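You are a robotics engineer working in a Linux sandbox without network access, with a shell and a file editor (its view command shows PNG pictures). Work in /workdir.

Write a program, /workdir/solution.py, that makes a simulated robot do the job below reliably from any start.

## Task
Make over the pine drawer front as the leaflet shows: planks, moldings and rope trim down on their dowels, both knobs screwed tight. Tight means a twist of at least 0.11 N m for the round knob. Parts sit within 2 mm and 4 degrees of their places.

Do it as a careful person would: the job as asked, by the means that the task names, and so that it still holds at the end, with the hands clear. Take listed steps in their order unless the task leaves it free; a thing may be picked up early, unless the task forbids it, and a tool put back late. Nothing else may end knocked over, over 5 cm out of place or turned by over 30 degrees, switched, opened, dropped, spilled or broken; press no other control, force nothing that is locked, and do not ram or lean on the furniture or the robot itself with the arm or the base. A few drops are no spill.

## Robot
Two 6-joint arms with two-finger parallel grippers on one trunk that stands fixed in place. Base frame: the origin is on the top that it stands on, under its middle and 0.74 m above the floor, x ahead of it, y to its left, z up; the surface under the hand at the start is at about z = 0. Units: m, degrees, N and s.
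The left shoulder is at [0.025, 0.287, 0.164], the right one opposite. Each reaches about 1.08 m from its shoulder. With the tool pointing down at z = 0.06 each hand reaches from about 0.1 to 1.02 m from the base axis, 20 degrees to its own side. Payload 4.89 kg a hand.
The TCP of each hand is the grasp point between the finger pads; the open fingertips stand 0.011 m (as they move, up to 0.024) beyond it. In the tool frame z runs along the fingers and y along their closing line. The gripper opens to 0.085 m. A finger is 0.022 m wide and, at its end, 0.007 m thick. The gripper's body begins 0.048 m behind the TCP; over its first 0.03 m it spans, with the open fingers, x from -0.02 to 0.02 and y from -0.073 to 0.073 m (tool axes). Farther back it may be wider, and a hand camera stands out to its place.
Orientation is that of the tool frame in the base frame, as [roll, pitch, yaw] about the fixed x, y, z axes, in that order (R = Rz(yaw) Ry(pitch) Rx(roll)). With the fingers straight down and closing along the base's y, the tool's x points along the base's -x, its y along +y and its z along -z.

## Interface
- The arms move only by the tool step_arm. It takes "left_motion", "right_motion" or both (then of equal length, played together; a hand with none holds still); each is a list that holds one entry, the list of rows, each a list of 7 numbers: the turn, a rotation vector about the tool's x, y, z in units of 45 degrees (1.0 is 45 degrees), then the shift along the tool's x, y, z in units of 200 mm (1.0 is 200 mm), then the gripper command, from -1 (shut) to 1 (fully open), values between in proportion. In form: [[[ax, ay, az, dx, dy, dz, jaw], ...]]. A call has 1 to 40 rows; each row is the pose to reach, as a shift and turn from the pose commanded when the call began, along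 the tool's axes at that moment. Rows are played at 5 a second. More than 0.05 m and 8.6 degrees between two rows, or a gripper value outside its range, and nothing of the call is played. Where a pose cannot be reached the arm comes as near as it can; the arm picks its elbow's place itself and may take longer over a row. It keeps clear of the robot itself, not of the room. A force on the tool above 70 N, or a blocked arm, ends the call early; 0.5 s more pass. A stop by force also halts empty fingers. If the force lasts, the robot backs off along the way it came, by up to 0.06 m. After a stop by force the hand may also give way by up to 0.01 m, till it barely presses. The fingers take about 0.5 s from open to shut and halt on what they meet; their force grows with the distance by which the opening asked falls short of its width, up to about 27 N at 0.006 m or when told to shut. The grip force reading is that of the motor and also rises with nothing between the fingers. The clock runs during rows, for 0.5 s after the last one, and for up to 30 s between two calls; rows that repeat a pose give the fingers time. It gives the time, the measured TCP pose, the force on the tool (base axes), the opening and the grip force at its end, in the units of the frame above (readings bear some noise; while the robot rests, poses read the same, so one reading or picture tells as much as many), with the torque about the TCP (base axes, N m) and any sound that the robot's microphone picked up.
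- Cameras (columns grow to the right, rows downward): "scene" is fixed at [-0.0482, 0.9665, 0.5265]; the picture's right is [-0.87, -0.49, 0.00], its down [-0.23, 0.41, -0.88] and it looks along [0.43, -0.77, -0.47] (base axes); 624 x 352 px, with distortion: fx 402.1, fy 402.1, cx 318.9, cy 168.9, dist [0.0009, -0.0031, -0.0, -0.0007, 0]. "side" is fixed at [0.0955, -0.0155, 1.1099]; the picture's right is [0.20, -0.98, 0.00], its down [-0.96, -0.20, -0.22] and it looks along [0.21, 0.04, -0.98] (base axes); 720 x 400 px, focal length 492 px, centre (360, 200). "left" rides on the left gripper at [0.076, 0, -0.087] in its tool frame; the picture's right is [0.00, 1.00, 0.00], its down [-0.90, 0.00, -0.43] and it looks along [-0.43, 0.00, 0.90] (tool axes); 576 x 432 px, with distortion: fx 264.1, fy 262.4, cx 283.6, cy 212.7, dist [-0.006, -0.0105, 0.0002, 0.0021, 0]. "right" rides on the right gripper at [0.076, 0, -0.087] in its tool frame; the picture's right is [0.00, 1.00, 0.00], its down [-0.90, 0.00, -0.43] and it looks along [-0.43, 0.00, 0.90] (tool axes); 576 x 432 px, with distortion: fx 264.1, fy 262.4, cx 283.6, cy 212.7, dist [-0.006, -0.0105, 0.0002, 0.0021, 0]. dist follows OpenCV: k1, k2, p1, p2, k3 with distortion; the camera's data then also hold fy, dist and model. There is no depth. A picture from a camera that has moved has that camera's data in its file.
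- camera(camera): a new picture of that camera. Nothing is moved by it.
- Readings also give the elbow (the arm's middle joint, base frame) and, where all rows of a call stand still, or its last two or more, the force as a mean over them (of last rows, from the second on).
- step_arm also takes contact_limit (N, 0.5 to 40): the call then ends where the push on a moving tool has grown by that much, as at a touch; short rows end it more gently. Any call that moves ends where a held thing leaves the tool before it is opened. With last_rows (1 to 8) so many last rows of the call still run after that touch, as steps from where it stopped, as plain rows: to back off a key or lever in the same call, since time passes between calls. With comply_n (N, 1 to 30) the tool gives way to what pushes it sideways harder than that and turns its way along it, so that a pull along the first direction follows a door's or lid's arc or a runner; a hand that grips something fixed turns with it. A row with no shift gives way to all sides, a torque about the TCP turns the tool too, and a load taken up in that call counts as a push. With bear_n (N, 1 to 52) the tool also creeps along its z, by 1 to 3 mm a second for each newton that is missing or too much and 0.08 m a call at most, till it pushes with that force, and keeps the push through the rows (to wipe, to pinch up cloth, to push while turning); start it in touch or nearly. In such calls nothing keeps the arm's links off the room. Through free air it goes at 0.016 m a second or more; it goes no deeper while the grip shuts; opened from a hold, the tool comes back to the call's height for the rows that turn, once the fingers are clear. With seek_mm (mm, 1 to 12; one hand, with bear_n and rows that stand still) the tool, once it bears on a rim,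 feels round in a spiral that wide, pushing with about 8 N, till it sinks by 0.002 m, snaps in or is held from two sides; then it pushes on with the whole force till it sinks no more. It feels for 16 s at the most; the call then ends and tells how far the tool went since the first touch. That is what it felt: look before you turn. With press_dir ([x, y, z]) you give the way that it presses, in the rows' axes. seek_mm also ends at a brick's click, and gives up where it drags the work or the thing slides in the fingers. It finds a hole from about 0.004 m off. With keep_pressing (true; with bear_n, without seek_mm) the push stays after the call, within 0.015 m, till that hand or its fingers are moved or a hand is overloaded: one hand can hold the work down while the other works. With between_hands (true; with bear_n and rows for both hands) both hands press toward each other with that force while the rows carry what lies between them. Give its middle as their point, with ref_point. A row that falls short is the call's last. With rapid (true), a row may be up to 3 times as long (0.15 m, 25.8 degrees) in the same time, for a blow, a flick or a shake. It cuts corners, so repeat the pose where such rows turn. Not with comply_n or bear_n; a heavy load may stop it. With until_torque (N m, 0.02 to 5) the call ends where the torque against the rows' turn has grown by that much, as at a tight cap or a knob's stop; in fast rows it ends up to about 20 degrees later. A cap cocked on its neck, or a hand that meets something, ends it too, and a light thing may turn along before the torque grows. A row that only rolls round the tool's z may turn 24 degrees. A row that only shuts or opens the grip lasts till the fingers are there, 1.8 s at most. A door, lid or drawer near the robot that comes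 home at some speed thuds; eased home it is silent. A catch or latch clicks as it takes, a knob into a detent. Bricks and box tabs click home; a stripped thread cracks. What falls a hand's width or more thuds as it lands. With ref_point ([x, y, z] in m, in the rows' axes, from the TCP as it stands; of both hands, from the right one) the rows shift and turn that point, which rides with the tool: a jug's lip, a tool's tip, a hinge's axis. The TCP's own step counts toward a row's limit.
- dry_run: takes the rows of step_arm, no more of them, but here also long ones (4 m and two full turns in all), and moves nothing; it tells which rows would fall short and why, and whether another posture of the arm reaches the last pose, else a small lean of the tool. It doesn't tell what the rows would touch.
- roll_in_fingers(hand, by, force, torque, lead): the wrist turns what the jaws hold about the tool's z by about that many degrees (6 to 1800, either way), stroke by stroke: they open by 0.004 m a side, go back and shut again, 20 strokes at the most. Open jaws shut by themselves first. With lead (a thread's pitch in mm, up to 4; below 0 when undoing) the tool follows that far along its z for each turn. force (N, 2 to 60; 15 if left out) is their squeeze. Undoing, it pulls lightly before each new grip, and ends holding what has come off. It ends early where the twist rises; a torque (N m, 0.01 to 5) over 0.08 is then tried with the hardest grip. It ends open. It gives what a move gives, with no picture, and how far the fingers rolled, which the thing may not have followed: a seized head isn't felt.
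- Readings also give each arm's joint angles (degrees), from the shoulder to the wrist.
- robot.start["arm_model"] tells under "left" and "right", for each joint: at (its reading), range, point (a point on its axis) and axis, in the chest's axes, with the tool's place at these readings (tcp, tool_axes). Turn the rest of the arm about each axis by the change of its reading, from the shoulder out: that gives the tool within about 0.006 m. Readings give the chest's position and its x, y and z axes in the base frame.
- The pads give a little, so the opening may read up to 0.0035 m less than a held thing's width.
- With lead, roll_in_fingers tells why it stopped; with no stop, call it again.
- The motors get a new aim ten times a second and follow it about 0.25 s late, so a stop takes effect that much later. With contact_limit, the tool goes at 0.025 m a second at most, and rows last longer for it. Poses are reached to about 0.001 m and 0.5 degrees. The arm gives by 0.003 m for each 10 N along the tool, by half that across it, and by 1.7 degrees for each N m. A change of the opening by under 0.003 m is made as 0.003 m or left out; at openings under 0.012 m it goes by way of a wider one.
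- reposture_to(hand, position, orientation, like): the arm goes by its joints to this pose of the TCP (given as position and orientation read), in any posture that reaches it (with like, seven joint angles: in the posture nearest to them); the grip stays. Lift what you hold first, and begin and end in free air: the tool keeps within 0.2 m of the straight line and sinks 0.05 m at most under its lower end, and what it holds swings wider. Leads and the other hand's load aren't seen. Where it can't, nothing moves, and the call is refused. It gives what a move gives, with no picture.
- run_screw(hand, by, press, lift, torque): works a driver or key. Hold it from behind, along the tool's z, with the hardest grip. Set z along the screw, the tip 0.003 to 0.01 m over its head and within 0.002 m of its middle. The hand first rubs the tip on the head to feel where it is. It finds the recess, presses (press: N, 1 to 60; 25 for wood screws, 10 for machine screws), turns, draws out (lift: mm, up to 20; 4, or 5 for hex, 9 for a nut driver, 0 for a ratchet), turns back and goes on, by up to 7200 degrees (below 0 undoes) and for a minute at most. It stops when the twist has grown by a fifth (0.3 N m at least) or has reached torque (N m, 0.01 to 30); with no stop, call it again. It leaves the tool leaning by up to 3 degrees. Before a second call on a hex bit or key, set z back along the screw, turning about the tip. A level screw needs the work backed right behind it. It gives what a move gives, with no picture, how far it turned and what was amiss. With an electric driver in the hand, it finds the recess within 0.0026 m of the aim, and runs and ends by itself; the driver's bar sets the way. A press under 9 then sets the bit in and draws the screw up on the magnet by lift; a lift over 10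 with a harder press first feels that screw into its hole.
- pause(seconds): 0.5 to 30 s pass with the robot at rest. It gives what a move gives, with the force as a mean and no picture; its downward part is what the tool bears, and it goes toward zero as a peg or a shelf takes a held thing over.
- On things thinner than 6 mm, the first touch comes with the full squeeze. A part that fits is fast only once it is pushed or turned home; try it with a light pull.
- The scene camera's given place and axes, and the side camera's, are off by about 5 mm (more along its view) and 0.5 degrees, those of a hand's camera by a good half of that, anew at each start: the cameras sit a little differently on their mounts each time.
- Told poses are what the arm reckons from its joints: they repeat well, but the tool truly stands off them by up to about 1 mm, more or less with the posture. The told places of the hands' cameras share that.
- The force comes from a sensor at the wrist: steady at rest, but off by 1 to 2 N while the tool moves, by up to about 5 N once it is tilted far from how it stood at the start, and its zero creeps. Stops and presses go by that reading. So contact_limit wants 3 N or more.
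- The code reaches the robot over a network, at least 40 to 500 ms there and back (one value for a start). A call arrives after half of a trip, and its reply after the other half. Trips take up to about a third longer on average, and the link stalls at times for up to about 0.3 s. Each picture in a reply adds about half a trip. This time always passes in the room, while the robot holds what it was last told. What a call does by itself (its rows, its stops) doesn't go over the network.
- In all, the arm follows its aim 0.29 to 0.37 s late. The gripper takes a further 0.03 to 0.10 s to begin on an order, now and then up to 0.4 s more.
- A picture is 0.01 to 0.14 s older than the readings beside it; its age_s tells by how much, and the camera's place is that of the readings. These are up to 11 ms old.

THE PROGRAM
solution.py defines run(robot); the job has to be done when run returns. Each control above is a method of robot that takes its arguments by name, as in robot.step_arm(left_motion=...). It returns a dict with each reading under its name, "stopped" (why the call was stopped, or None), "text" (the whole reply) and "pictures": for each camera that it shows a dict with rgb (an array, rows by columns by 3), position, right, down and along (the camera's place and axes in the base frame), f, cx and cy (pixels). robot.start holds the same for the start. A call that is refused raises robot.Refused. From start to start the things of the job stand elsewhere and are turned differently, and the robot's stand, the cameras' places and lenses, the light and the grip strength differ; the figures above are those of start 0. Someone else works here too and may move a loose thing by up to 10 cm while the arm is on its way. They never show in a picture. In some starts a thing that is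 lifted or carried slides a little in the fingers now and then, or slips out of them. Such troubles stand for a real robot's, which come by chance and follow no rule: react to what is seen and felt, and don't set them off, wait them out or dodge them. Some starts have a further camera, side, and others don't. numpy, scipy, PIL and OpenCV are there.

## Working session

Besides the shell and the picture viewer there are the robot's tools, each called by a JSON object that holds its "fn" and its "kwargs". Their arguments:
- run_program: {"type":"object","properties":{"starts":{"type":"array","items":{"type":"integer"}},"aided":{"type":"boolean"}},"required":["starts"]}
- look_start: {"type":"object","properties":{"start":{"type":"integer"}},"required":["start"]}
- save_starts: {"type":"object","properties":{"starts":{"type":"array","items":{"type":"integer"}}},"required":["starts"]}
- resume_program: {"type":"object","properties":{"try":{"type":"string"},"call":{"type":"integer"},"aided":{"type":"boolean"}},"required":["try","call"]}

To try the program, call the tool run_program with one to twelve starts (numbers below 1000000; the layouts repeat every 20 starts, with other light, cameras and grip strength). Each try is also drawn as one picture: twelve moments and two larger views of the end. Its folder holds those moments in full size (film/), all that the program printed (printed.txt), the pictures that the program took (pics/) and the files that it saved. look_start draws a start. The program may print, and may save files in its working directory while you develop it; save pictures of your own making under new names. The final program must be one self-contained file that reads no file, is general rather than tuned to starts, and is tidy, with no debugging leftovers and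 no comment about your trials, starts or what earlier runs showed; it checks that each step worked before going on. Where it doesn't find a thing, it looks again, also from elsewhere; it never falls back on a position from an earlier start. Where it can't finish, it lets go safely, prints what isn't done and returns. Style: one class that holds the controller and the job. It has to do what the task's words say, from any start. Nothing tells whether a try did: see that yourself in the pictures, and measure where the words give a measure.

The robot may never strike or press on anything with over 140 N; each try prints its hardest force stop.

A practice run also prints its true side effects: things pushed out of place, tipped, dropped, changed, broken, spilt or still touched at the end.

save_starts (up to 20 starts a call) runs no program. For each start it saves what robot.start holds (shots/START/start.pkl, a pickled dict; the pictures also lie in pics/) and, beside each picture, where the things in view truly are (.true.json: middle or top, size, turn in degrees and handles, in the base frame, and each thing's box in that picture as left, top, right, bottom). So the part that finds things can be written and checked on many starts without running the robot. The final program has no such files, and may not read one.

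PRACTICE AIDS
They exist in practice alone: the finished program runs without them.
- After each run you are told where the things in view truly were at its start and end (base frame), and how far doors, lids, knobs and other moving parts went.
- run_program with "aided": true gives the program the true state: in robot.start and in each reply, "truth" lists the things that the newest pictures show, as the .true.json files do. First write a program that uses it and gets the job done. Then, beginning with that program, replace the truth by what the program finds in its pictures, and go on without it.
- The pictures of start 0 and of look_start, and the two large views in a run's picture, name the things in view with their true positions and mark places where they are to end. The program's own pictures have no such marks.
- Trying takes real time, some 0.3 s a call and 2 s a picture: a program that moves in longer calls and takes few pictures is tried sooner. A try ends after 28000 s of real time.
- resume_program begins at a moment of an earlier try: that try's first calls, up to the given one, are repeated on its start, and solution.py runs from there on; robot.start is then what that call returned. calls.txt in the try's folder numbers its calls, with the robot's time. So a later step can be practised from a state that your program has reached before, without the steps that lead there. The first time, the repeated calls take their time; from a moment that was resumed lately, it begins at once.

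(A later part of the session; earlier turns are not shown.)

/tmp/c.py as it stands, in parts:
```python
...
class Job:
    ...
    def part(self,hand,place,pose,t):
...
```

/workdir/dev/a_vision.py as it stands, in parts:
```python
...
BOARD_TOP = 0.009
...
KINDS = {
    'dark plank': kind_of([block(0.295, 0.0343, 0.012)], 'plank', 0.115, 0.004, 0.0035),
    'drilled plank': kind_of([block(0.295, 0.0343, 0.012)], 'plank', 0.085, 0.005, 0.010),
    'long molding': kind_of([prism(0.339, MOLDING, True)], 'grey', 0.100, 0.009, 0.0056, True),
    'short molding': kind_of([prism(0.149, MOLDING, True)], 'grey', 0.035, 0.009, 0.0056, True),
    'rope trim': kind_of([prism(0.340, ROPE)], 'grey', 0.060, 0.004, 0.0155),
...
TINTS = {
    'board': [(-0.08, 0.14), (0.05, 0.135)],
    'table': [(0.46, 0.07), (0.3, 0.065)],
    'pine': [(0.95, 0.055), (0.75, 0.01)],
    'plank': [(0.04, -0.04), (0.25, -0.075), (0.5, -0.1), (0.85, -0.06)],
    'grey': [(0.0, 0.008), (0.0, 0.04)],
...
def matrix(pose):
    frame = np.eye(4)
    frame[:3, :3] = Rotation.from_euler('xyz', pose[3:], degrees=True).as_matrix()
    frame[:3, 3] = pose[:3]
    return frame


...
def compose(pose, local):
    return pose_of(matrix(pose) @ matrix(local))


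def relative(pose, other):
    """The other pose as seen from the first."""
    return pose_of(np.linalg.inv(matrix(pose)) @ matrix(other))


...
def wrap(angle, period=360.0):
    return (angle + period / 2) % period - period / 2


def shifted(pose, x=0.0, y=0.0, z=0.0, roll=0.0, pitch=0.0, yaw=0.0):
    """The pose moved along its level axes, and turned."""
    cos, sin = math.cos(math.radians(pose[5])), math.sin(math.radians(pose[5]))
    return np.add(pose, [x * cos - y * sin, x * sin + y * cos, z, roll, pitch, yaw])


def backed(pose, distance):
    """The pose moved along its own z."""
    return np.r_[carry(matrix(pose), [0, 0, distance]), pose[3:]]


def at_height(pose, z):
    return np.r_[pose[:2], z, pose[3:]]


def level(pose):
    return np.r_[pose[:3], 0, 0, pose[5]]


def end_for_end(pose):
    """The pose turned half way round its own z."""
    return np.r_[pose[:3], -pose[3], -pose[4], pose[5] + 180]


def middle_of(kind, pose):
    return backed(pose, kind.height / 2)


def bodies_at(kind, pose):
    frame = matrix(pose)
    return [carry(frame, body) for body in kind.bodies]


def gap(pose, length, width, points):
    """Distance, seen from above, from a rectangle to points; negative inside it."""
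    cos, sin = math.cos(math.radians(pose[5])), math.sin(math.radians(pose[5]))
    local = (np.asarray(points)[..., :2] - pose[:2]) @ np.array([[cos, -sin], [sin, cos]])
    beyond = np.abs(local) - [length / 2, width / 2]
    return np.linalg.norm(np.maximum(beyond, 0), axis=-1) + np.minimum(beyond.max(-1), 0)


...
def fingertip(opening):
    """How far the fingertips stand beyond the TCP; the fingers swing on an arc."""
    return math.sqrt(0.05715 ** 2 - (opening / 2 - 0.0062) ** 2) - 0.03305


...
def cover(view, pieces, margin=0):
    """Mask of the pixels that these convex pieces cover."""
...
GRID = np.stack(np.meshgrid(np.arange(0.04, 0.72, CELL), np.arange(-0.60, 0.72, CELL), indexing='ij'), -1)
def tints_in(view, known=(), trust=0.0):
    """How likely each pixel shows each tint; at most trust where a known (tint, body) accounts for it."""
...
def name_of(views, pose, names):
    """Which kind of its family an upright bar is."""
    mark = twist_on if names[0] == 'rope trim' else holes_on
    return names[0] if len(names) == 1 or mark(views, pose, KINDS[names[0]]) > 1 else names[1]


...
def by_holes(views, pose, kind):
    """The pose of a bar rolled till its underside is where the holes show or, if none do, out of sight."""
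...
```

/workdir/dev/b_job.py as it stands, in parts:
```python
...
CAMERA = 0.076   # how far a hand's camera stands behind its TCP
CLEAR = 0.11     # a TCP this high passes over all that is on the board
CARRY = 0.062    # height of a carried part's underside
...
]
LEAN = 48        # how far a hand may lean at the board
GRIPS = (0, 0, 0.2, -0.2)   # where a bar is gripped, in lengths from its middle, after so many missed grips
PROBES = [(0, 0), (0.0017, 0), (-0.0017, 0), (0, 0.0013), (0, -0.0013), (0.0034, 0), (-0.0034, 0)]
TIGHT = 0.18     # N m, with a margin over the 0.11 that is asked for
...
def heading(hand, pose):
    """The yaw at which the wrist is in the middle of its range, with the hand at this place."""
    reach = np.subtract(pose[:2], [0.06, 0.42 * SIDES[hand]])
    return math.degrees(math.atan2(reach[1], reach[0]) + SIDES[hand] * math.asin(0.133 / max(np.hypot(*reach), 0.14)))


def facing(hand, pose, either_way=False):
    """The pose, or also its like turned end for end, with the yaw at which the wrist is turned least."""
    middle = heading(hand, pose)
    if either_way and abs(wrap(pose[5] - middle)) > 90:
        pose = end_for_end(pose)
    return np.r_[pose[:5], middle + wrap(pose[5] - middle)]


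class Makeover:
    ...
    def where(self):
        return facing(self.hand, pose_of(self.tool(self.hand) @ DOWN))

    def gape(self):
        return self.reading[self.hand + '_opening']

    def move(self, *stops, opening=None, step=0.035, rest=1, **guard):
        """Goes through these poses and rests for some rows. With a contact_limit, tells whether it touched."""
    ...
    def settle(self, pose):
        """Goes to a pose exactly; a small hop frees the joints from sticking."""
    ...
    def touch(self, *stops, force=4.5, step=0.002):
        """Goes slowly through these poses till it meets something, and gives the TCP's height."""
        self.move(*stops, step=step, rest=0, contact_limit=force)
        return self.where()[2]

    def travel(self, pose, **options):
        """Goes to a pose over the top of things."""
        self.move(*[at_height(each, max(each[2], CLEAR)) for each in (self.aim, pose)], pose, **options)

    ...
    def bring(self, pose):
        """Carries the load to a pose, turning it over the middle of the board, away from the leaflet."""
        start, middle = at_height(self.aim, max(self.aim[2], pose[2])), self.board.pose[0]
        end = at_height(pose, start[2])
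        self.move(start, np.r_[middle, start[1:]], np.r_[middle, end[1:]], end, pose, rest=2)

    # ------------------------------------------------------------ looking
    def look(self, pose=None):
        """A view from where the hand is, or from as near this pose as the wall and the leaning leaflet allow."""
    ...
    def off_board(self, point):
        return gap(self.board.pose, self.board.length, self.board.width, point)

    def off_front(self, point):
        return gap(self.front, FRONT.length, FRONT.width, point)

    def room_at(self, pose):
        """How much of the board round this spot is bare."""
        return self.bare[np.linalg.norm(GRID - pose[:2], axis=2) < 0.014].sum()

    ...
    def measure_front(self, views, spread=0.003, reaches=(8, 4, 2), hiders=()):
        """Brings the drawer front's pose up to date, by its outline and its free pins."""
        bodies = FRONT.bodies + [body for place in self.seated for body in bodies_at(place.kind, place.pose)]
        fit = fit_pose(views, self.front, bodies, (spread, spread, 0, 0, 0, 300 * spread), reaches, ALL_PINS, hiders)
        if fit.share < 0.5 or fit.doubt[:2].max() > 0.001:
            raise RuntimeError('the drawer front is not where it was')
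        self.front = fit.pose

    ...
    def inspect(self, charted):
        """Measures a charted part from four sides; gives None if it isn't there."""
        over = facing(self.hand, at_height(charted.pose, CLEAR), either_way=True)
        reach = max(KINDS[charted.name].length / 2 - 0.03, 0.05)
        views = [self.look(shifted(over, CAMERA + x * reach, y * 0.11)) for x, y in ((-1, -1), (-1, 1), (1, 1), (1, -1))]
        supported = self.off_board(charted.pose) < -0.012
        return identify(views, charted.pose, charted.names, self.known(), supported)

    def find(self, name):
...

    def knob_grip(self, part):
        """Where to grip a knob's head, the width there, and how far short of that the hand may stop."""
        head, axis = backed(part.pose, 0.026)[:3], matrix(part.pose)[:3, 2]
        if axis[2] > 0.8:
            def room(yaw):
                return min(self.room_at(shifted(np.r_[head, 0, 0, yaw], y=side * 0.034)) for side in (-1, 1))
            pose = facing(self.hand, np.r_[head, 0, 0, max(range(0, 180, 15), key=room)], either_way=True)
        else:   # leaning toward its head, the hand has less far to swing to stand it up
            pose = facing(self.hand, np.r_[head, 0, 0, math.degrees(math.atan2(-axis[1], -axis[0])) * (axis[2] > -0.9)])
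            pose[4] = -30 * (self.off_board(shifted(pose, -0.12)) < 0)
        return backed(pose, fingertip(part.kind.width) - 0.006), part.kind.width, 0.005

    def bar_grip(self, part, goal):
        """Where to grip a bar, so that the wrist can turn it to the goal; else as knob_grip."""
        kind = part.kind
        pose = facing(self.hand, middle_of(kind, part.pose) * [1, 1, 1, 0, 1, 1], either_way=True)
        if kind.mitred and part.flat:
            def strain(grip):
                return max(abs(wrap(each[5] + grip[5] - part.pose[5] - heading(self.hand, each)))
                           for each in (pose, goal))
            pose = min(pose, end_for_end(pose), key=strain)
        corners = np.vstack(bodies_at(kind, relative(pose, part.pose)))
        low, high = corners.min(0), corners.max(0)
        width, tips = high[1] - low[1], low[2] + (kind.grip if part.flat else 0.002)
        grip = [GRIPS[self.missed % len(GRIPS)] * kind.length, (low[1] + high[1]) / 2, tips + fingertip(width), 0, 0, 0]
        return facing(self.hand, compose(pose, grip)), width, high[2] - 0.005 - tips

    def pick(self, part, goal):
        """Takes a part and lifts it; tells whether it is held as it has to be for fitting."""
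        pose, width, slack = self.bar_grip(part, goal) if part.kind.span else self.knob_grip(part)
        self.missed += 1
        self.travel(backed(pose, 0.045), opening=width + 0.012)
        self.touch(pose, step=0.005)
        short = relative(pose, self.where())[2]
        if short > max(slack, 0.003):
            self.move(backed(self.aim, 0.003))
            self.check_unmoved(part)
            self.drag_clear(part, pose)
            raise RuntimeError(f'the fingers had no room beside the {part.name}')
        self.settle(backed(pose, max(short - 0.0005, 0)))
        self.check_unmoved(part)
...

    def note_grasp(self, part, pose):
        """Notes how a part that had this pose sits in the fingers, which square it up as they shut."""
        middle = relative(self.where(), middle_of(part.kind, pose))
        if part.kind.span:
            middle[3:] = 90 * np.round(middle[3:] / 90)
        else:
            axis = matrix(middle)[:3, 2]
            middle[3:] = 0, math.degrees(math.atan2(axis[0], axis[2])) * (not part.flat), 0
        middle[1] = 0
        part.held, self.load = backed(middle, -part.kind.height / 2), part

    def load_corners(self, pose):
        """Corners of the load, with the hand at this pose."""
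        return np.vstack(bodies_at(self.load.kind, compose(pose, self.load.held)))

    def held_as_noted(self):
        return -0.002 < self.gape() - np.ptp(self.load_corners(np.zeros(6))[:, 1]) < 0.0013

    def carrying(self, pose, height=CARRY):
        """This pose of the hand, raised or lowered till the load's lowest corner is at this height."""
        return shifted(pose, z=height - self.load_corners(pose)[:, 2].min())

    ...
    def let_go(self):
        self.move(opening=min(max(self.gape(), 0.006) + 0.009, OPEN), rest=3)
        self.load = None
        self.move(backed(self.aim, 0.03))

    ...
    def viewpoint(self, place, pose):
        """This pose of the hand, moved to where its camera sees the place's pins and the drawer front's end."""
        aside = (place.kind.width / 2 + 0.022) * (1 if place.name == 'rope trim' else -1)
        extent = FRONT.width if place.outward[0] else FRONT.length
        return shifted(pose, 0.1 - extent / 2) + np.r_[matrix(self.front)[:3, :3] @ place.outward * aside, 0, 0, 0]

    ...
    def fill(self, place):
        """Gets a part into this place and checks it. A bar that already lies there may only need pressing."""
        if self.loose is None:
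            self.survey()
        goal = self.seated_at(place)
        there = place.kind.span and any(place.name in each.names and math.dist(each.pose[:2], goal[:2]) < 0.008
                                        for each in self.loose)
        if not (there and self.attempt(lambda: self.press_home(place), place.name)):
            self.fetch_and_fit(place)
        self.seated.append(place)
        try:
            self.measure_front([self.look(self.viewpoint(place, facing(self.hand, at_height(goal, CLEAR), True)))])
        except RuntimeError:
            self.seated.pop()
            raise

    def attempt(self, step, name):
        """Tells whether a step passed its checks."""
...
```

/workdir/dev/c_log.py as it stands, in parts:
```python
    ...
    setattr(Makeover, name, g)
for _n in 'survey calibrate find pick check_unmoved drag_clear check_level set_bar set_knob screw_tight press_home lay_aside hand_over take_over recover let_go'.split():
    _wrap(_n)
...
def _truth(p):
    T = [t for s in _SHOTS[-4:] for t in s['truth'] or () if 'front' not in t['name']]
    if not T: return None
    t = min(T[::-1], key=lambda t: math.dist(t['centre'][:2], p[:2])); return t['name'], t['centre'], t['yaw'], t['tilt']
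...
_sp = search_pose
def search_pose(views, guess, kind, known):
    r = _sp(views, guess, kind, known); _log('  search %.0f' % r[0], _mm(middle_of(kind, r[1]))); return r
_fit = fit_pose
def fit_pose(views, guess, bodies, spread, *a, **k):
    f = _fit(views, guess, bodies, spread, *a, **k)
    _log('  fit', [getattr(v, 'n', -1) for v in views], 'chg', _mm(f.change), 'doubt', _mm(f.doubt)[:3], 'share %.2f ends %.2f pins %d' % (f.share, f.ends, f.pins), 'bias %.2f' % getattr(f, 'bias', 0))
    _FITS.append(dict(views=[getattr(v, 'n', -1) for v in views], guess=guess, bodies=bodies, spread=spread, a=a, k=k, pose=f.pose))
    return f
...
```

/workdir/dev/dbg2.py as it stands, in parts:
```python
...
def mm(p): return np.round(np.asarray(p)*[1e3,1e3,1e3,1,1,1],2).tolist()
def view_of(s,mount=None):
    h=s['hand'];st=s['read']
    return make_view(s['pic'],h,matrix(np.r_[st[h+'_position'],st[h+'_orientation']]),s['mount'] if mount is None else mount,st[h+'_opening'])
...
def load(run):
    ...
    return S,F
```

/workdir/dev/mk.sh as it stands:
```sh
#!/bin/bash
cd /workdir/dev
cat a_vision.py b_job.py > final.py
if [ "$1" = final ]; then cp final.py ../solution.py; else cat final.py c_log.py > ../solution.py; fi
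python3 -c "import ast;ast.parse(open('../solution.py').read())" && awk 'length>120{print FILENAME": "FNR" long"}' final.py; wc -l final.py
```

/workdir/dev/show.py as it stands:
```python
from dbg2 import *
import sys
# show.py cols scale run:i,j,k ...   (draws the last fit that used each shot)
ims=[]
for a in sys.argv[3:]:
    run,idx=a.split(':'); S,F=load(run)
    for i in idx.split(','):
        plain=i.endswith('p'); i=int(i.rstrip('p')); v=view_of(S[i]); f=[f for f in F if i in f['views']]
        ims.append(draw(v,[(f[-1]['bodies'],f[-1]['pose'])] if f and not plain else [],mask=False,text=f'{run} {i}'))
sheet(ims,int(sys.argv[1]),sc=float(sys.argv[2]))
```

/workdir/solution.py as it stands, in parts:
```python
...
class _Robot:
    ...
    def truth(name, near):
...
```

```bash
cd /workdir/dev && python3 - <<'EOF'
p='/workdir/dev/b_job.py'; s=open(p).read()
def rep(a,b,cnt=1):
    global s
    assert s.count(a)==cnt,(a,s.count(a)); s=s.replace(a,b)
rep("""GRIPS = (0, 0, 0.2, -0.2)   # where a bar is gripped, in lengths from its middle, after so many missed grips
""","""GRIPS = [(0, 0.012), (0, 0.005), (0.42, 0.012), (-0.42, 0.012)]   # (lengths from a bar's middle, spare opening)
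""")
rep('''        start, middle = at_height(self.aim, max(self.aim[2], pose[2])), self.board.pose[0]
        end = at_height(pose, start[2])
        self.move(start, np.r_[middle, start[1:]], np.r_[middle, end[1:]], end, pose, rest=2)
''','''        offset, middle = self.load.held[0], self.board.pose[0]
        start, end = [shifted(at_height(each, max(self.aim[2], pose[2])), offset) for each in (self.aim, pose)]
        turning = np.linspace(np.r_[middle, start[1:]], np.r_[middle, end[1:]], 2 + int(abs(offset) / 0.03))
        self.move(*[shifted(each, -offset) for each in (start, *turning, end)], pose, rest=2)
''')
rep('''        views = [self.look(shifted(over, CAMERA + x * reach, y * 0.11)) for x, y in ((-1, -1), (-1, 1), (1, 1), (1, -1))]
        supported = self.off_board(charted.pose) < -0.012
        return identify(views, charted.pose, charted.names, self.known(), supported)
''','''        views = [self.look(shifted(over, CAMERA + x * reach, y * 0.11)) for x, y in AROUND]
        ground = BOARD_TOP if self.off_board(charted.pose) < -0.012 else 0.0
        return identify(views, charted.pose, charted.names, self.known(), ground)
''')
rep("from four sides","from above and from both sides")
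rep('''LEAN = 48 ''','''AROUND = [(-1, -1), (-1, 0.1), (-1, 1), (1, 1), (1, -0.1), (1, -1)]   # views of a part, along and across it
LEAN = 48 ''')
a=s.index("    def knob_grip(self, part):"); b=s.index("    def note_grasp(")
s=s[:a]+'''    def knob_grip(self, part):
        """Where to grip a knob's head, the width there, and how far short of that the hand may stop."""
        head, axis = backed(part.pose, 0.026)[:3], matrix(part.pose)[:3, 2]
        if axis[2] > 0.8:
            def room(yaw):
                return min(self.room_at(shifted(np.r_[head, 0, 0, yaw], y=side * 0.034)) for side in (-1, 1))
            pose = facing(self.hand, np.r_[head, 0, 0, max(range(0, 180, 15), key=room)], either_way=True)
        else:   # leaning toward the head, the hand has less far to swing to stand the knob up
            yaw = math.degrees(math.atan2(-axis[1], -axis[0])) if axis[2] > -0.9 else 0
            pose = facing(self.hand, np.r_[head, 0, 0, yaw])
            pose[4] = -30 * (self.off_board(shifted(pose, -0.12)) < 0)
        return backed(pose, fingertip(part.kind.width) - 0.006), part.kind.width, 0.005

    def bar_grip(self, part, goal, along):
        """Where to grip a bar, so that the wrist can turn it to the goal; else as knob_grip."""
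        kind = part.kind
        pose = facing(self.hand, middle_of(kind, part.pose) * [1, 1, 1, 0, 1, 1], either_way=True)
        if kind.mitred and part.flat:
            def strain(grip):
                return max(abs(wrap(each[5] + grip[5] - part.pose[5] - heading(self.hand, each)))
                           for each in (pose, goal))
            pose = min(pose, end_for_end(pose), key=strain)
        corners = np.vstack(bodies_at(kind, relative(pose, part.pose)))
        low, high = corners.min(0), corners.max(0)
        width, tips = max(high[1] - low[1], kind.width), low[2] + (kind.grip if part.flat else 0.002)
        grip = [along * (kind.length - 2 * kind.mitred * kind.width), (low[1] + high[1]) / 2, tips + fingertip(width)]
        return facing(self.hand, compose(pose, np.r_[grip, 0, 0, 0])), width, max(high[2] - 0.005 - tips, 0.003)

    def straddle(self, part, goal):
        """Gets the open fingers down on both sides of a part; tells whether by the usual grip."""
        for along, spare in GRIPS[self.missed % 5:] if part.kind.span else GRIPS[self.missed % 3:2]:
            pose, width, slack = self.bar_grip(part, goal, along) if part.kind.span else self.knob_grip(part)
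            self.travel(backed(pose, 0.045), opening=width + spare)
            self.touch(pose, step=0.005)
            short = relative(pose, self.where())[2]
            if short < slack:
                self.settle(backed(pose, max(short - 0.0005, 0)))
                self.check_unmoved(part)
                return along == 0 and short < 0.003
            self.move(backed(self.aim, 0.005))
            self.check_unmoved(part)
        self.shove(part)
        raise RuntimeError(f'the fingers had no room beside the {part.name}')

    def check_unmoved(self, part):
        """A last look before the fingers shut. A place that was measured twice alike is trusted."""
        if not part.flat or math.dist(self.doubted, part.pose[:2]) < 0.002:
            return
        spread = (0, 0.004, 0, 0, 0, 2) if part.kind.span else (0.004, 0.004, 0, 0, 0, 0)
        fit = fit_pose([self.look()], part.pose, part.kind.bodies, spread, (16, 8, 4, 2))
        swing = math.radians(fit.change[5]) * part.kind.length / 2
        if fit.share < 0.4 or np.abs([*fit.change[:2], swing]).max() > 0.0015:
            self.doubted = part.pose[:2]
            raise RuntimeError(f'the {part.name} has moved')

    def shove(self, part):
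        """Pushes a part lengthwise with the shut fingers, away from the middle of the drawer front."""
        self.missed = 0
        middle = level(middle_of(part.kind, part.pose))
        x, y = np.sign(relative(middle, self.front)[:2])
        corners = np.vstack(bodies_at(part.kind, relative(middle, part.pose)))
        end = corners[corners[:, 0] * x > 0]
        start = shifted(middle, x * (np.abs(end[:, 0]).max() + 0.018), -y * 0.008, end[:, 2].min() + 0.004)
        finish = shifted(start, -x * 0.075)
        start, finish = [backed(facing(self.hand, np.r_[each[:5], start[5]], True), fingertip(0))
                         for each in (start, finish)]
        self.travel(shifted(start, z=0.045), opening=0)
        height = self.touch(start, step=0.005) + 0.002
        self.move(at_height(start, height))
        self.touch(np.r_[finish[:2], height, start[3:]], force=3.5, step=0.005)
        self.move(shifted(self.aim, z=0.03))

    def pick(self, part, goal):
        """Takes a part and lifts it; tells whether it is held as it has to be for fitting."""
        usual = self.straddle(part, goal)
        self.missed += 1
        self.move(opening=0 if part.kind.span else part.kind.width - 0.003, rest=4)
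        self.note_grasp(part, part.pose)
        if self.gape() < (0.01 if part.kind.span else part.kind.width - 0.0022):
            self.let_go()
            raise RuntimeError(f'the {part.name} is not gripped well')
        if self.move(shifted(self.aim, z=0.012), step=0.003, rest=0, contact_limit=6):
            self.let_go()
            raise RuntimeError(f'the {part.name} is stuck')
        height = max(CARRY, self.load_corners(self.aim)[:, 2].min() + 0.02)
        self.move(self.carrying(self.aim, height), step=0.02, rest=2)
        self.bare |= (gap(part.pose, part.kind.length, part.kind.width, GRID) < 0.006) & (self.off_front(GRID) > 0)
        self.missed = 0
        return usual and part.flat and self.held_as_noted()

'''+s[b:]
rep('''        self.seated.append(place)
        try:
            self.measure_front([self.look(self.viewpoint(place, facing(self.hand, at_height(goal, CLEAR), True)))])
        except RuntimeError:
            self.seated.pop()
            raise
''','''        self.seated.append(place)
        above = shifted(facing(self.hand, at_height(self.front, CLEAR), either_way=True), -0.06)
        if not self.attempt(lambda: self.measure_front([self.look(above)]), place.name):
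            self.loose = None
''')
open(p,'w').write(s)

p='/workdir/dev/a_vision.py'; s=open(p).read()
a=s.index("def search_pose(")
s=s[:a]+'''def search_pose(views, guess, kind, known, ground):
    """The pose near the guess, turned any way, whose silhouettes hold the most of the kind's tint.

    Gives by how many pixels that outweighs the rest, and the pose. Pixels too dark to have a tint don't count.
    """
    layers = []
    for view in views:
        brightness = cv2.blur(view.image.sum(2), (3, 3))
        lit = np.clip(brightness / np.median(brightness[~view.gripper]) / 0.2 - 0.8, 0, 1)
        layers.append((tints_in(view, known, 0.45)[..., list(TINTS).index(kind.tint)] - 0.47) * lit * ~view.gripper)

    def pose_at(values):
        pose = backed(shifted(guess, *values), -kind.height / 2)
        return shifted(pose, z=ground + values[2] - np.vstack(bodies_at(kind, pose))[:, 2].min())

    def cost(values):
        bodies = bodies_at(kind, pose_at(values))
        return -sum(layer[cover(view, bodies)].sum() for view, layer in zip(views, layers))
    roll, pitch, yaw = (180, 18, 8) if kind.span else (1, 180, 90)
    bounds = [(-0.01 - kind.length / 5, 0.01 + kind.length / 5), (-0.02, 0.02), (-0.001, 0.05),
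              (-roll, roll), (-pitch, pitch), (-yaw, yaw)]
    best = min((differential_evolution(cost, bounds, popsize=7, maxiter=70, tol=0.002, seed=seed, polish=False)
                for seed in range(2)), key=lambda result: result.fun)
    return -best.fun, pose_at(best.x)


def fit_flat(views, guess, kind):
    """The pose of a part that stands upright on the board near the guess, or None."""
    spread = (0.02, 0.02, 0, 0, 0, 5 * bool(kind.span))
    fits = [fit_pose(views, np.r_[guess[:2], BOARD_TOP, 0, 0, guess[5] + turn], kind.bodies, spread, (14, 8, 4, 2, 2))
            for turn in (0, 180)[:1 + kind.mitred]]
    fit = max(fits, key=lambda each: each.share + each.ends)
    return fit.pose if fit.share > 0.7 and fit.ends > 0.4 else None


def identify(views, guess, names, known, ground):
    """The part of this family near the guess: its name, kind and pose, and whether it lies flat on the board."""
    name = name_of(views, guess, names)
    pose = flat = fit_flat(views, guess, KINDS[name]) if guess[2] == ground else None
    if pose is None:
        tried = [name] if KINDS[name].tint == 'plank' else names
        score, pose, name = max(((*search_pose(views, guess, KINDS[each], known, ground), each) for each in tried),
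                                key=lambda found: found[0])
        if score < 300:
            return None
        if KINDS[name].tint == 'plank':
            name = name_of(views, by_holes(views, pose, KINDS['drilled plank']), names)
    kind = KINDS[name]
    if kind.span:
        pose = by_holes(views, pose, kind)
    upright = matrix(pose)[2, 2] > 0.9
    if flat is None and upright and ground and pose[2] < ground + 0.008:
        flat = fit_flat(views, pose, kind)
    lies_flat = upright and flat is not None
    return SimpleNamespace(name=name, kind=kind, pose=flat if lies_flat else pose, flat=lies_flat)
'''
open(p,'w').write(s)
p='/workdir/dev/c_log.py'; s=open(p).read()
rep("drag_clear","shove")
rep("""def search_pose(views, guess, kind, known):
    r = _sp(views, guess, kind, known)""","""def search_pose(views, guess, kind, known, ground):
    r = _sp(views, guess, kind, known, ground)""")
rep("_SHOTS[-4:]","_SHOTS[-6:]")
open(p,'w').write(s)
EOF
cat > t24.py <<'EOF'
from dbg2 import *
import sys,glob
# re-run identify on logged non-flat cases
for a in sys.argv[1:]:
    run,_,sel=a.partition(':'); S,F=load(run); I=pickle.load(open(f'/workdir/runs/{run}/ids.pkl','rb'))
    for r in I:
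        if (sel and str(r['views'][0]) not in sel.split(',')) or (not sel and r['got'] and r['got'][2] and r['truth'][3]==0): continue
        g,names,known,gr=r['args']
        if gr is True or gr is False or isinstance(gr,np.bool_): gr=BOARD_TOP*bool(gr)
        t0=time.time(); p=identify([view_of(S[i]) for i in r['views']],g,names,known,gr)
        print(run,r['views'][0],p and (p.name,np.round(mm(middle_of(p.kind,p.pose)),1).tolist(),'tilt %.0f'%np.degrees(np.arccos(matrix(p.pose)[2,2])),bool(p.flat)),'truth',r['truth'],'%.0fs'%(time.time()-t0))
EOF
./mk.sh; python3 t24.py 017_start0:27,67,119 017_start1 017_start2:43,169
```

```text
1268 final.py
017_start0 27 ('dark plank', [356.8, 530.2, 13.7, -13.2, -1.9, -166.6], 'tilt 13', False) truth ('dark plank', [0.356, 0.533, 0.014], 13.0, 9) 4s
017_start0 67 ('dark plank', [357.6, 531.8, 12.8, 14.0, 1.4, 8.4], 'tilt 14', False) truth ('dark plank', [0.356, 0.534, 0.013], 8.0, 12) 4s
017_start0 119 ('dark plank', [355.5, 566.6, 5.4, -0.6, -0.0, 172.5], 'tilt 1', False) truth ('dark plank', [0.355, 0.567, 0.006], -7.0, 0) 4s
017_start1 72 ('dark plank', [263.7, 83.7, 37.0, -9.4, 0.3, 86.8], 'tilt 9', False) truth ('dark plank', [0.261, 0.082, 0.038], -93.0, 18) 3s
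017_start2 43 ('dark plank', [388.0, 349.2, 31.2, 19.4, -4.6, 153.7], 'tilt 20', False) truth ('dark plank', [0.386, 0.35, 0.027], -27.0, 8) 4s
017_start2 169 ('knob', [293.4, -30.7, 56.8, 0.2, -2.8, -72.3], 'tilt 3', False) truth ('round knob', [0.292, -0.031, 0.056], -94.0, 0) 3s
```

```bash
cd /workdir/dev && ./mk.sh && echo "DROP.update({k: 1 for k in range(10)})" >> ../solution.py && cat > rep.sh <<'EOF'
#!/bin/bash
# condensed story of a run's log
grep -E "!!|identified|shove|hand_over|held|=== fill" /workdir/runs/$1/log.txt | sed -e 's/; the commanded.*//' -e 's/identified \[\([0-9]*\)[^]]*\]/id \1/' -e "s/'//g" -e 's/\.0\b//g' | grep -v "flat) truth.*, 0)$" | cut -c1-${2:-190}
EOF
chmod +x rep.sh
```

```text
1268 final.py
```

{"fn": "run_program", "kwargs": {"starts": [7,8], "aided": true}}

```text
start 7: the program ran to its end; ended at 848 s after 462 calls; force stops 0; side effects: none; picture: runs/020_start7/film.png
truly, at the start (base frame, m): pine drawer front middle [0.272, 0.076, 0.028], turned -90.0 degrees; long molding middle [0.403, 0.076, 0.018], turned -90.0 degrees; long molding middle [0.449, 0.057, 0.018], turned 93.0 degrees; short molding middle [0.267, -0.144, 0.018], turned -180.0 degrees; short molding middle [0.267, -0.199, 0.018], turned 0.0 degrees; drilled plank middle [0.325, 0.371, 0.015], turned 0.0 degrees; dark plank middle [0.325, 0.304, 0.015], turned 0.0 degrees; dark plank middle [0.325, 0.438, 0.015], turned 0.0 degrees; rope trim middle [0.337, -0.269, 0.017], turned 0.0 degrees; round knob middle [0.402, -0.144, 0.026], turned -90.0 degrees; round knob middle [0.417, -0.204, 0.026], turned -69.0 degrees; drawer front leaflet middle [0.628, 0.069, 0.133], turned -90.0 degrees; drawer front work board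 middle [0.337, 0.076, 0.005], turned -90.0 degrees
truly, at the end (base frame, m): pine drawer front middle [0.272, 0.076, 0.028], turned -90.0 degrees; long molding middle [0.403, 0.076, 0.018], turned -90.0 degrees; long molding middle [0.449, 0.057, 0.018], turned 93.0 degrees; short molding middle [0.267, -0.144, 0.018], turned -180.0 degrees; short molding middle [0.267, -0.199, 0.018], turned 0.0 degrees; drilled plank middle [0.325, 0.371, 0.015], turned 0.0 degrees; dark plank middle [0.335, -0.328, 0.015], turned -180.0 degrees; dark plank middle [0.325, 0.442, 0.015], turned -1.0 degrees; rope trim middle [0.337, -0.269, 0.017], turned 0.0 degrees; round knob middle [0.402, -0.144, 0.026], turned -90.0 degrees; round knob middle [0.417, -0.204, 0.026], turned -69.0 degrees
dark plank: test drop: the held thing left the tool
dark plank: the dark plank lay askew and is laid flat first
dark plank: stopped in row 4 (right hand): the arm was blocked (forearm on something outside); the commanded pose is now the measured one
dark plank: stopped in row 4 (left hand): the held thing left the tool; the commanded pose is now the measured one
dark plank: stopped in row 4 (right hand): the arm was blocked (forearm on something outside); the commanded pose is now the measured one
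dark plank: stopped in row 4 (right hand): the arm was blocked (forearm on something outside); the commanded pose is now the measured one
dark plank: stopped in row 4 (right hand): the arm was blocked (forearm on something outside); the commanded pose is now the measured one
dark plank: stopped in row 4 (right hand): the arm was blocked (forearm on something outside); the commanded pose is now the measured one
dark plank: stopped in row 4 (right hand): the arm was blocked (forearm on something outside); the commanded pose is now the measured one
dark plank: stopped in row 4 (right hand): the arm was blocked (forearm on something outside); the commanded pose is now the measured one
dark plank: stopped in row 4 (right hand): the arm was blocked (forearm on something outside); the commanded pose is now the measured one
dark plank: stopped in row 4 (right hand): the arm was blocked (forearm on something outside); the commanded pose is now the measured one
Not done: dark plank, dark plank, drilled plank, long molding, long molding, short molding, short molding, rope trim, knob, knob

start 8: the program ran to its end; ended at 1362 s after 711 calls; force stops 0; side effects: none; picture: runs/020_start8/film.png
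truly, at the start (base frame, m): pine drawer front middle [0.322, 0.076, 0.028], turned -90.0 degrees; long molding middle [0.453, 0.076, 0.018], turned -90.0 degrees; long molding middle [0.506, 0.076, 0.018], turned 90.0 degrees; short molding middle [0.317, -0.144, 0.018], turned -180.0 degrees; short molding middle [0.317, -0.199, 0.018], turned 0.0 degrees; drilled plank middle [0.375, 0.371, 0.015], turned 0.0 degrees; dark plank middle [0.375, 0.304, 0.015], turned 0.0 degrees; dark plank middle [0.382, 0.474, 0.015], turned 161.0 degrees; rope trim middle [0.387, -0.269, 0.017], turned 0.0 degrees; round knob middle [0.452, -0.144, 0.026], turned -90.0 degrees; round knob middle [0.452, -0.206, 0.026], turned -90.0 degrees; drawer front leaflet middle [0.677, 0.081, 0.133], turned -89.0 degrees; drawer front work board middle [0.387, 0.076, 0.005], turned -90.0 degrees
truly, at the end (base frame, m): pine drawer front middle [0.322, 0.076, 0.028], turned -90.0 degrees; long molding middle [0.453, 0.076, 0.018], turned -90.0 degrees; long molding middle [0.506, 0.076, 0.018], turned 90.0 degrees; short molding middle [0.317, -0.144, 0.018], turned 180.0 degrees; short molding middle [0.317, -0.199, 0.018], turned 0.0 degrees; drilled plank middle [0.366, 0.298, 0.027], turned 180.0 degrees; dark plank middle [0.295, 0.076, 0.033], turned -90.0 degrees; dark plank middle [0.295, 0.299, 0.015], turned 0.0 degrees; rope trim middle [0.387, -0.269, 0.017], turned 0.0 degrees; round knob middle [0.452, -0.144, 0.026], turned -90.0 degrees; round knob middle [0.452, -0.206, 0.026], turned -90.0 degrees
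dark plank: test drop: the held thing left the tool
dark plank: test drop: the held thing left the tool
dark plank: the dark plank is not gripped well
dark plank: the dark plank lay askew and is laid flat first
drilled plank: test drop: the held thing left the tool
drilled plank: the drilled plank lay askew and is laid flat first
drilled plank: no drilled plank is found
drilled plank: no drilled plank is found
drilled plank: no drilled plank is found
drilled plank: no drilled plank is found
drilled plank: no drilled plank is found
drilled plank: no drilled plank is found
drilled plank: no drilled plank is found
drilled plank: no drilled plank is found
drilled plank: no drilled plank is found
drilled plank: no drilled plank is found
Not done: drilled plank, long molding, long molding, short molding, short molding, rope trim, knob, knob
```

```bash
cd /workdir/dev; ./rep.sh 020_start7 | head -24; grep -m1 -B6 "forearm" ../runs/020_start7/log.txt | cut -c1-170; echo ------; ./rep.sh 020_start8 | head -40
```

```text
[0] === fill dark plank call 0 shot 0
[117]   held [0.1, 0, -27.6, -0, -0, -0] 0.034
[124]   !! set_bar test drop: the held thing left the tool
[130] === fill dark plank call 69 shot 27
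[187]   id 37 (dark plank, [334.1, 161.7, 39, -7.4, -1.6, 99], ASKEW) truth (dark plank, [0.335, 0.162, 0.039], -81, 3)
[204]   held [-0.2, 0, -22.9, -0, -0, 0] 0.034
[223] === fill dark plank call 118 shot 43
[279]   !! find stopped in row 4 (right hand): the arm was blocked (forearm on something outside)
[282] === fill dark plank call 148 shot 56
[349]   held [0.6, 0, -26.8, -0, 0, -0] 0.034
[351]   !! pick stopped in row 4 (left hand): the held thing left the tool
[358] === fill dark plank call 195 shot 73
[407]   !! find stopped in row 4 (right hand): the arm was blocked (forearm on something outside)
[411] === fill dark plank call 224 shot 86
[469]   !! find stopped in row 4 (right hand): the arm was blocked (forearm on something outside)
[473] === fill dark plank call 258 shot 101
[527]   !! find stopped in row 4 (right hand): the arm was blocked (forearm on something outside)
[530] === fill dark plank call 288 shot 114
[603]   !! find stopped in row 4 (right hand): the arm was blocked (forearm on something outside)
[606] === fill dark plank call 334 shot 135
[660]   !! find stopped in row 4 (right hand): the arm was blocked (forearm on something outside)
[664] === fill dark plank call 364 shot 148
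[723]   !! find stopped in row 4 (right hand): the arm was blocked (forearm on something outside)
[726] === fill dark plank call 398 shot 163
[248]   stock short molding [266.0, -198.0, 9.0, 0.0, 0.0, 0.0] 0.80
[248]   stock short molding [272.0, -178.0, 9.0, 0.0, 0.0, 0.0] 0.57
[248]   stock knob [402.0, -138.0, 9.0, 0.0, 0.0, 0.0] 0.84
[248]   stock knob [418.0, -202.0, 9.0, 0.0, 0.0, 0.0] 0.79
[248]   stock knob [404.0, -162.0, 9.0, 0.0, 0.0, 0.0] 0.41
[248] > find dark plank call 135
[279]   !! find stopped in row 4 (right hand): the arm was blocked (forearm on something outside); the commanded pose is now the measured one
------
[0] === fill dark plank call 0 shot 0
[119]   held [-0.1, 0, -27.3, -0, 0, -0] 0.0338
[124]   !! set_bar test drop: the held thing left the tool
[131] === fill dark plank call 67 shot 27
[206]   held [-0.4, 0, -27.7, 0, 0, 180] 0.0338
[246] === fill dark plank call 133 shot 47
[275]   held [-0.4, 0, -27, 0, 0, -180] 0.0338
[281]   !! set_bar test drop: the held thing left the tool
[288] === fill dark plank call 161 shot 55
[344]   id 63 (dark plank, [388.7, 245.6, 35, -23.5, 0, -35], ASKEW) truth (dark plank, [0.387, 0.245, 0.033], -35, 0)
[358]   held [-0.6, 0, -33.6, -0, 0, -0] 0
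[361]   !! pick the dark plank is not gripped well
[365] === fill dark plank call 198 shot 69
[426]   id 79 (dark plank, [395.2, 256.3, 31.6, 24.9, 4.2, 144.8], ASKEW) truth (dark plank, [0.395, 0.255, 0.032], -35, 13)
[439]   held [-0.2, 0, -25, 0, 0, 180] 0.0356
[457] === fill dark plank call 244 shot 85
[527]   held [-0.3, 0, -27.4, -0, -0, 0] 0.0346
[564] === fill drilled plank call 304 shot 103
[593]   held [-0.1, 0, -28.5, -0, -0, -0] 0.0338
[601]   !! set_bar test drop: the held thing left the tool
[608] === fill drilled plank call 332 shot 111
[666]   id 121 (drilled plank, [366.9, 146, 46.4, 22.4, 0.2, 90.5], ASKEW) truth (drilled plank, [0.364, 0.147, 0.045], -90, 0)
[685]   held [-0.1, 0, -18.3, 0, 0, 0] 0.0346
[707] === fill drilled plank call 382 shot 127
[759]   id 135 (dark plank, [315.2, 297.3, 25.6, -29.1, 1.5, 179.6], ASKEW) truth (dark plank, [0.295, 0.299, 0.015], 0, 0)
[759]   !! find no drilled plank is found
[766] === fill drilled plank call 412 shot 141
[827]   id 151 (dark plank, [320.9, 297.5, 26.2, -28.2, 1, 179.7], ASKEW) truth (dark plank, [0.295, 0.299, 0.015], 0, 0)
[827]   !! find no drilled plank is found
[835] === fill drilled plank call 447 shot 157
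[892]   id 165 (dark plank, [323.6, 297.6, 26.9, -30.1, 1.4, 179.7], ASKEW) truth (dark plank, [0.295, 0.299, 0.015], 0, 0)
[892]   !! find no drilled plank is found
[899] === fill drilled plank call 478 shot 171
[958]   id 181 (dark plank, [299.4, 297.7, 26.1, 30.1, -1.6, -0.3], ASKEW) truth (dark plank, [0.295, 0.299, 0.015], 0, 0)
[958]   !! find no drilled plank is found
[966] === fill drilled plank call 513 shot 187
[1022]   id 195 (dark plank, [317.1, 297.7, 26.8, -29.5, 0.8, 179.4], ASKEW) truth (dark plank, [0.295, 0.299, 0.015], 0, 0)
[1022]   !! find no drilled plank is found
[1030] === fill drilled plank call 544 shot 201
[1090]   id 211 (dark plank, [309.6, 297.8, 25.6, -26.6, 1.3, 179.7], ASKEW) truth (dark plank, [0.295, 0.299, 0.015], 0, 0)
```

```bash
cd /workdir/dev && awk '/\[204\]/,/\[224\]/' ../runs/020_start7/log.txt | cut -c1-170 | head; grep -m3 "stock.*plank" ../runs/020_start7/log.txt;  awk '/\[685\]/,/\[760\]/' ../runs/020_start8/log.txt | grep -E "touch|stock.*plank|lay" | cut -c1-170; python3 show.py 3 0.5 020_start7:55p 020_start8:136,64,122,121,123
```

```text
[204]   held [-0.2, 0.0, -22.9, -0.0, -0.0, 0.0] 0.034
[207] > recover call 112
[207] > lay_aside call 112
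[216]   touch above end 10.1 stopped [335.3, -328.0, 32.0, 0.0, 0.1, 0.2] off [1.1, -0.0] [0.1, -0.2, 1.1] 0.034
[216] > let_go call 115
[223] === fill dark plank call 118 shot 43
[223] > survey call 118
[248]   fit [43, 44, 45, 46, 47, 48, 49, 50] chg [1.6, 0.2, 0.0, 0.0, 0.0, 0.3] doubt [0.0, 0.0, 0.0] share 1.00 ends 1.00 pins 47 bias -0.08
[248]   stock drilled plank [324.0, 370.0, 9.0, 0.0, 0.0, 0.0] 0.93
[248]   stock dark plank [334.0, -328.0, 9.0, 0.0, 0.0, 0.0] 0.92
[78]   stock dark plank [324.0, 304.0, 9.0, 0.0, 0.0, 0.0] 0.94
[78]   stock drilled plank [324.0, 370.0, 9.0, 0.0, 0.0, 0.0] 0.93
[78]   stock dark plank [324.0, 438.0, 9.0, 0.0, 0.0, 0.0] 0.92
[688] > lay_aside call 375
[697]   touch above end 23.4 stopped [365.7, 298.2, 40.7, -0.1, 0.2, -0.1] off [-0.4, 0.2] [0.0, 0.5, 1.4] 0.0346
[732]   stock dark plank [296.0, 296.0, 9.0, 0.0, 0.0, 178.0] 0.77
[797]   stock dark plank [298.0, 300.0, 9.0, 0.0, 0.0, 179.7] 0.78
[860]   stock dark plank [296.0, 296.0, 9.0, 0.0, 0.0, 178.0] 0.77
[929]   stock dark plank [298.0, 300.0, 9.0, 0.0, 0.0, 0.0] 0.78
[992]   stock dark plank [298.0, 296.0, 9.0, 0.0, 0.0, 178.0] 0.77
[1060]   stock dark plank [296.0, 300.0, 9.0, 0.0, 0.0, 0.0] 0.78
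[1123]   stock dark plank [298.0, 296.0, 9.0, 0.0, 0.0, 178.0] 0.76
[1190]   stock dark plank [296.0, 300.0, 9.0, 0.0, 0.0, 0.0] 0.78
[1255]   stock dark plank [296.0, 296.0, 9.0, 0.0, 0.0, 178.0] 0.76
[1323]   stock dark plank [298.0, 300.0, 9.0, 0.0, 0.0, 0.0] 0.78
```

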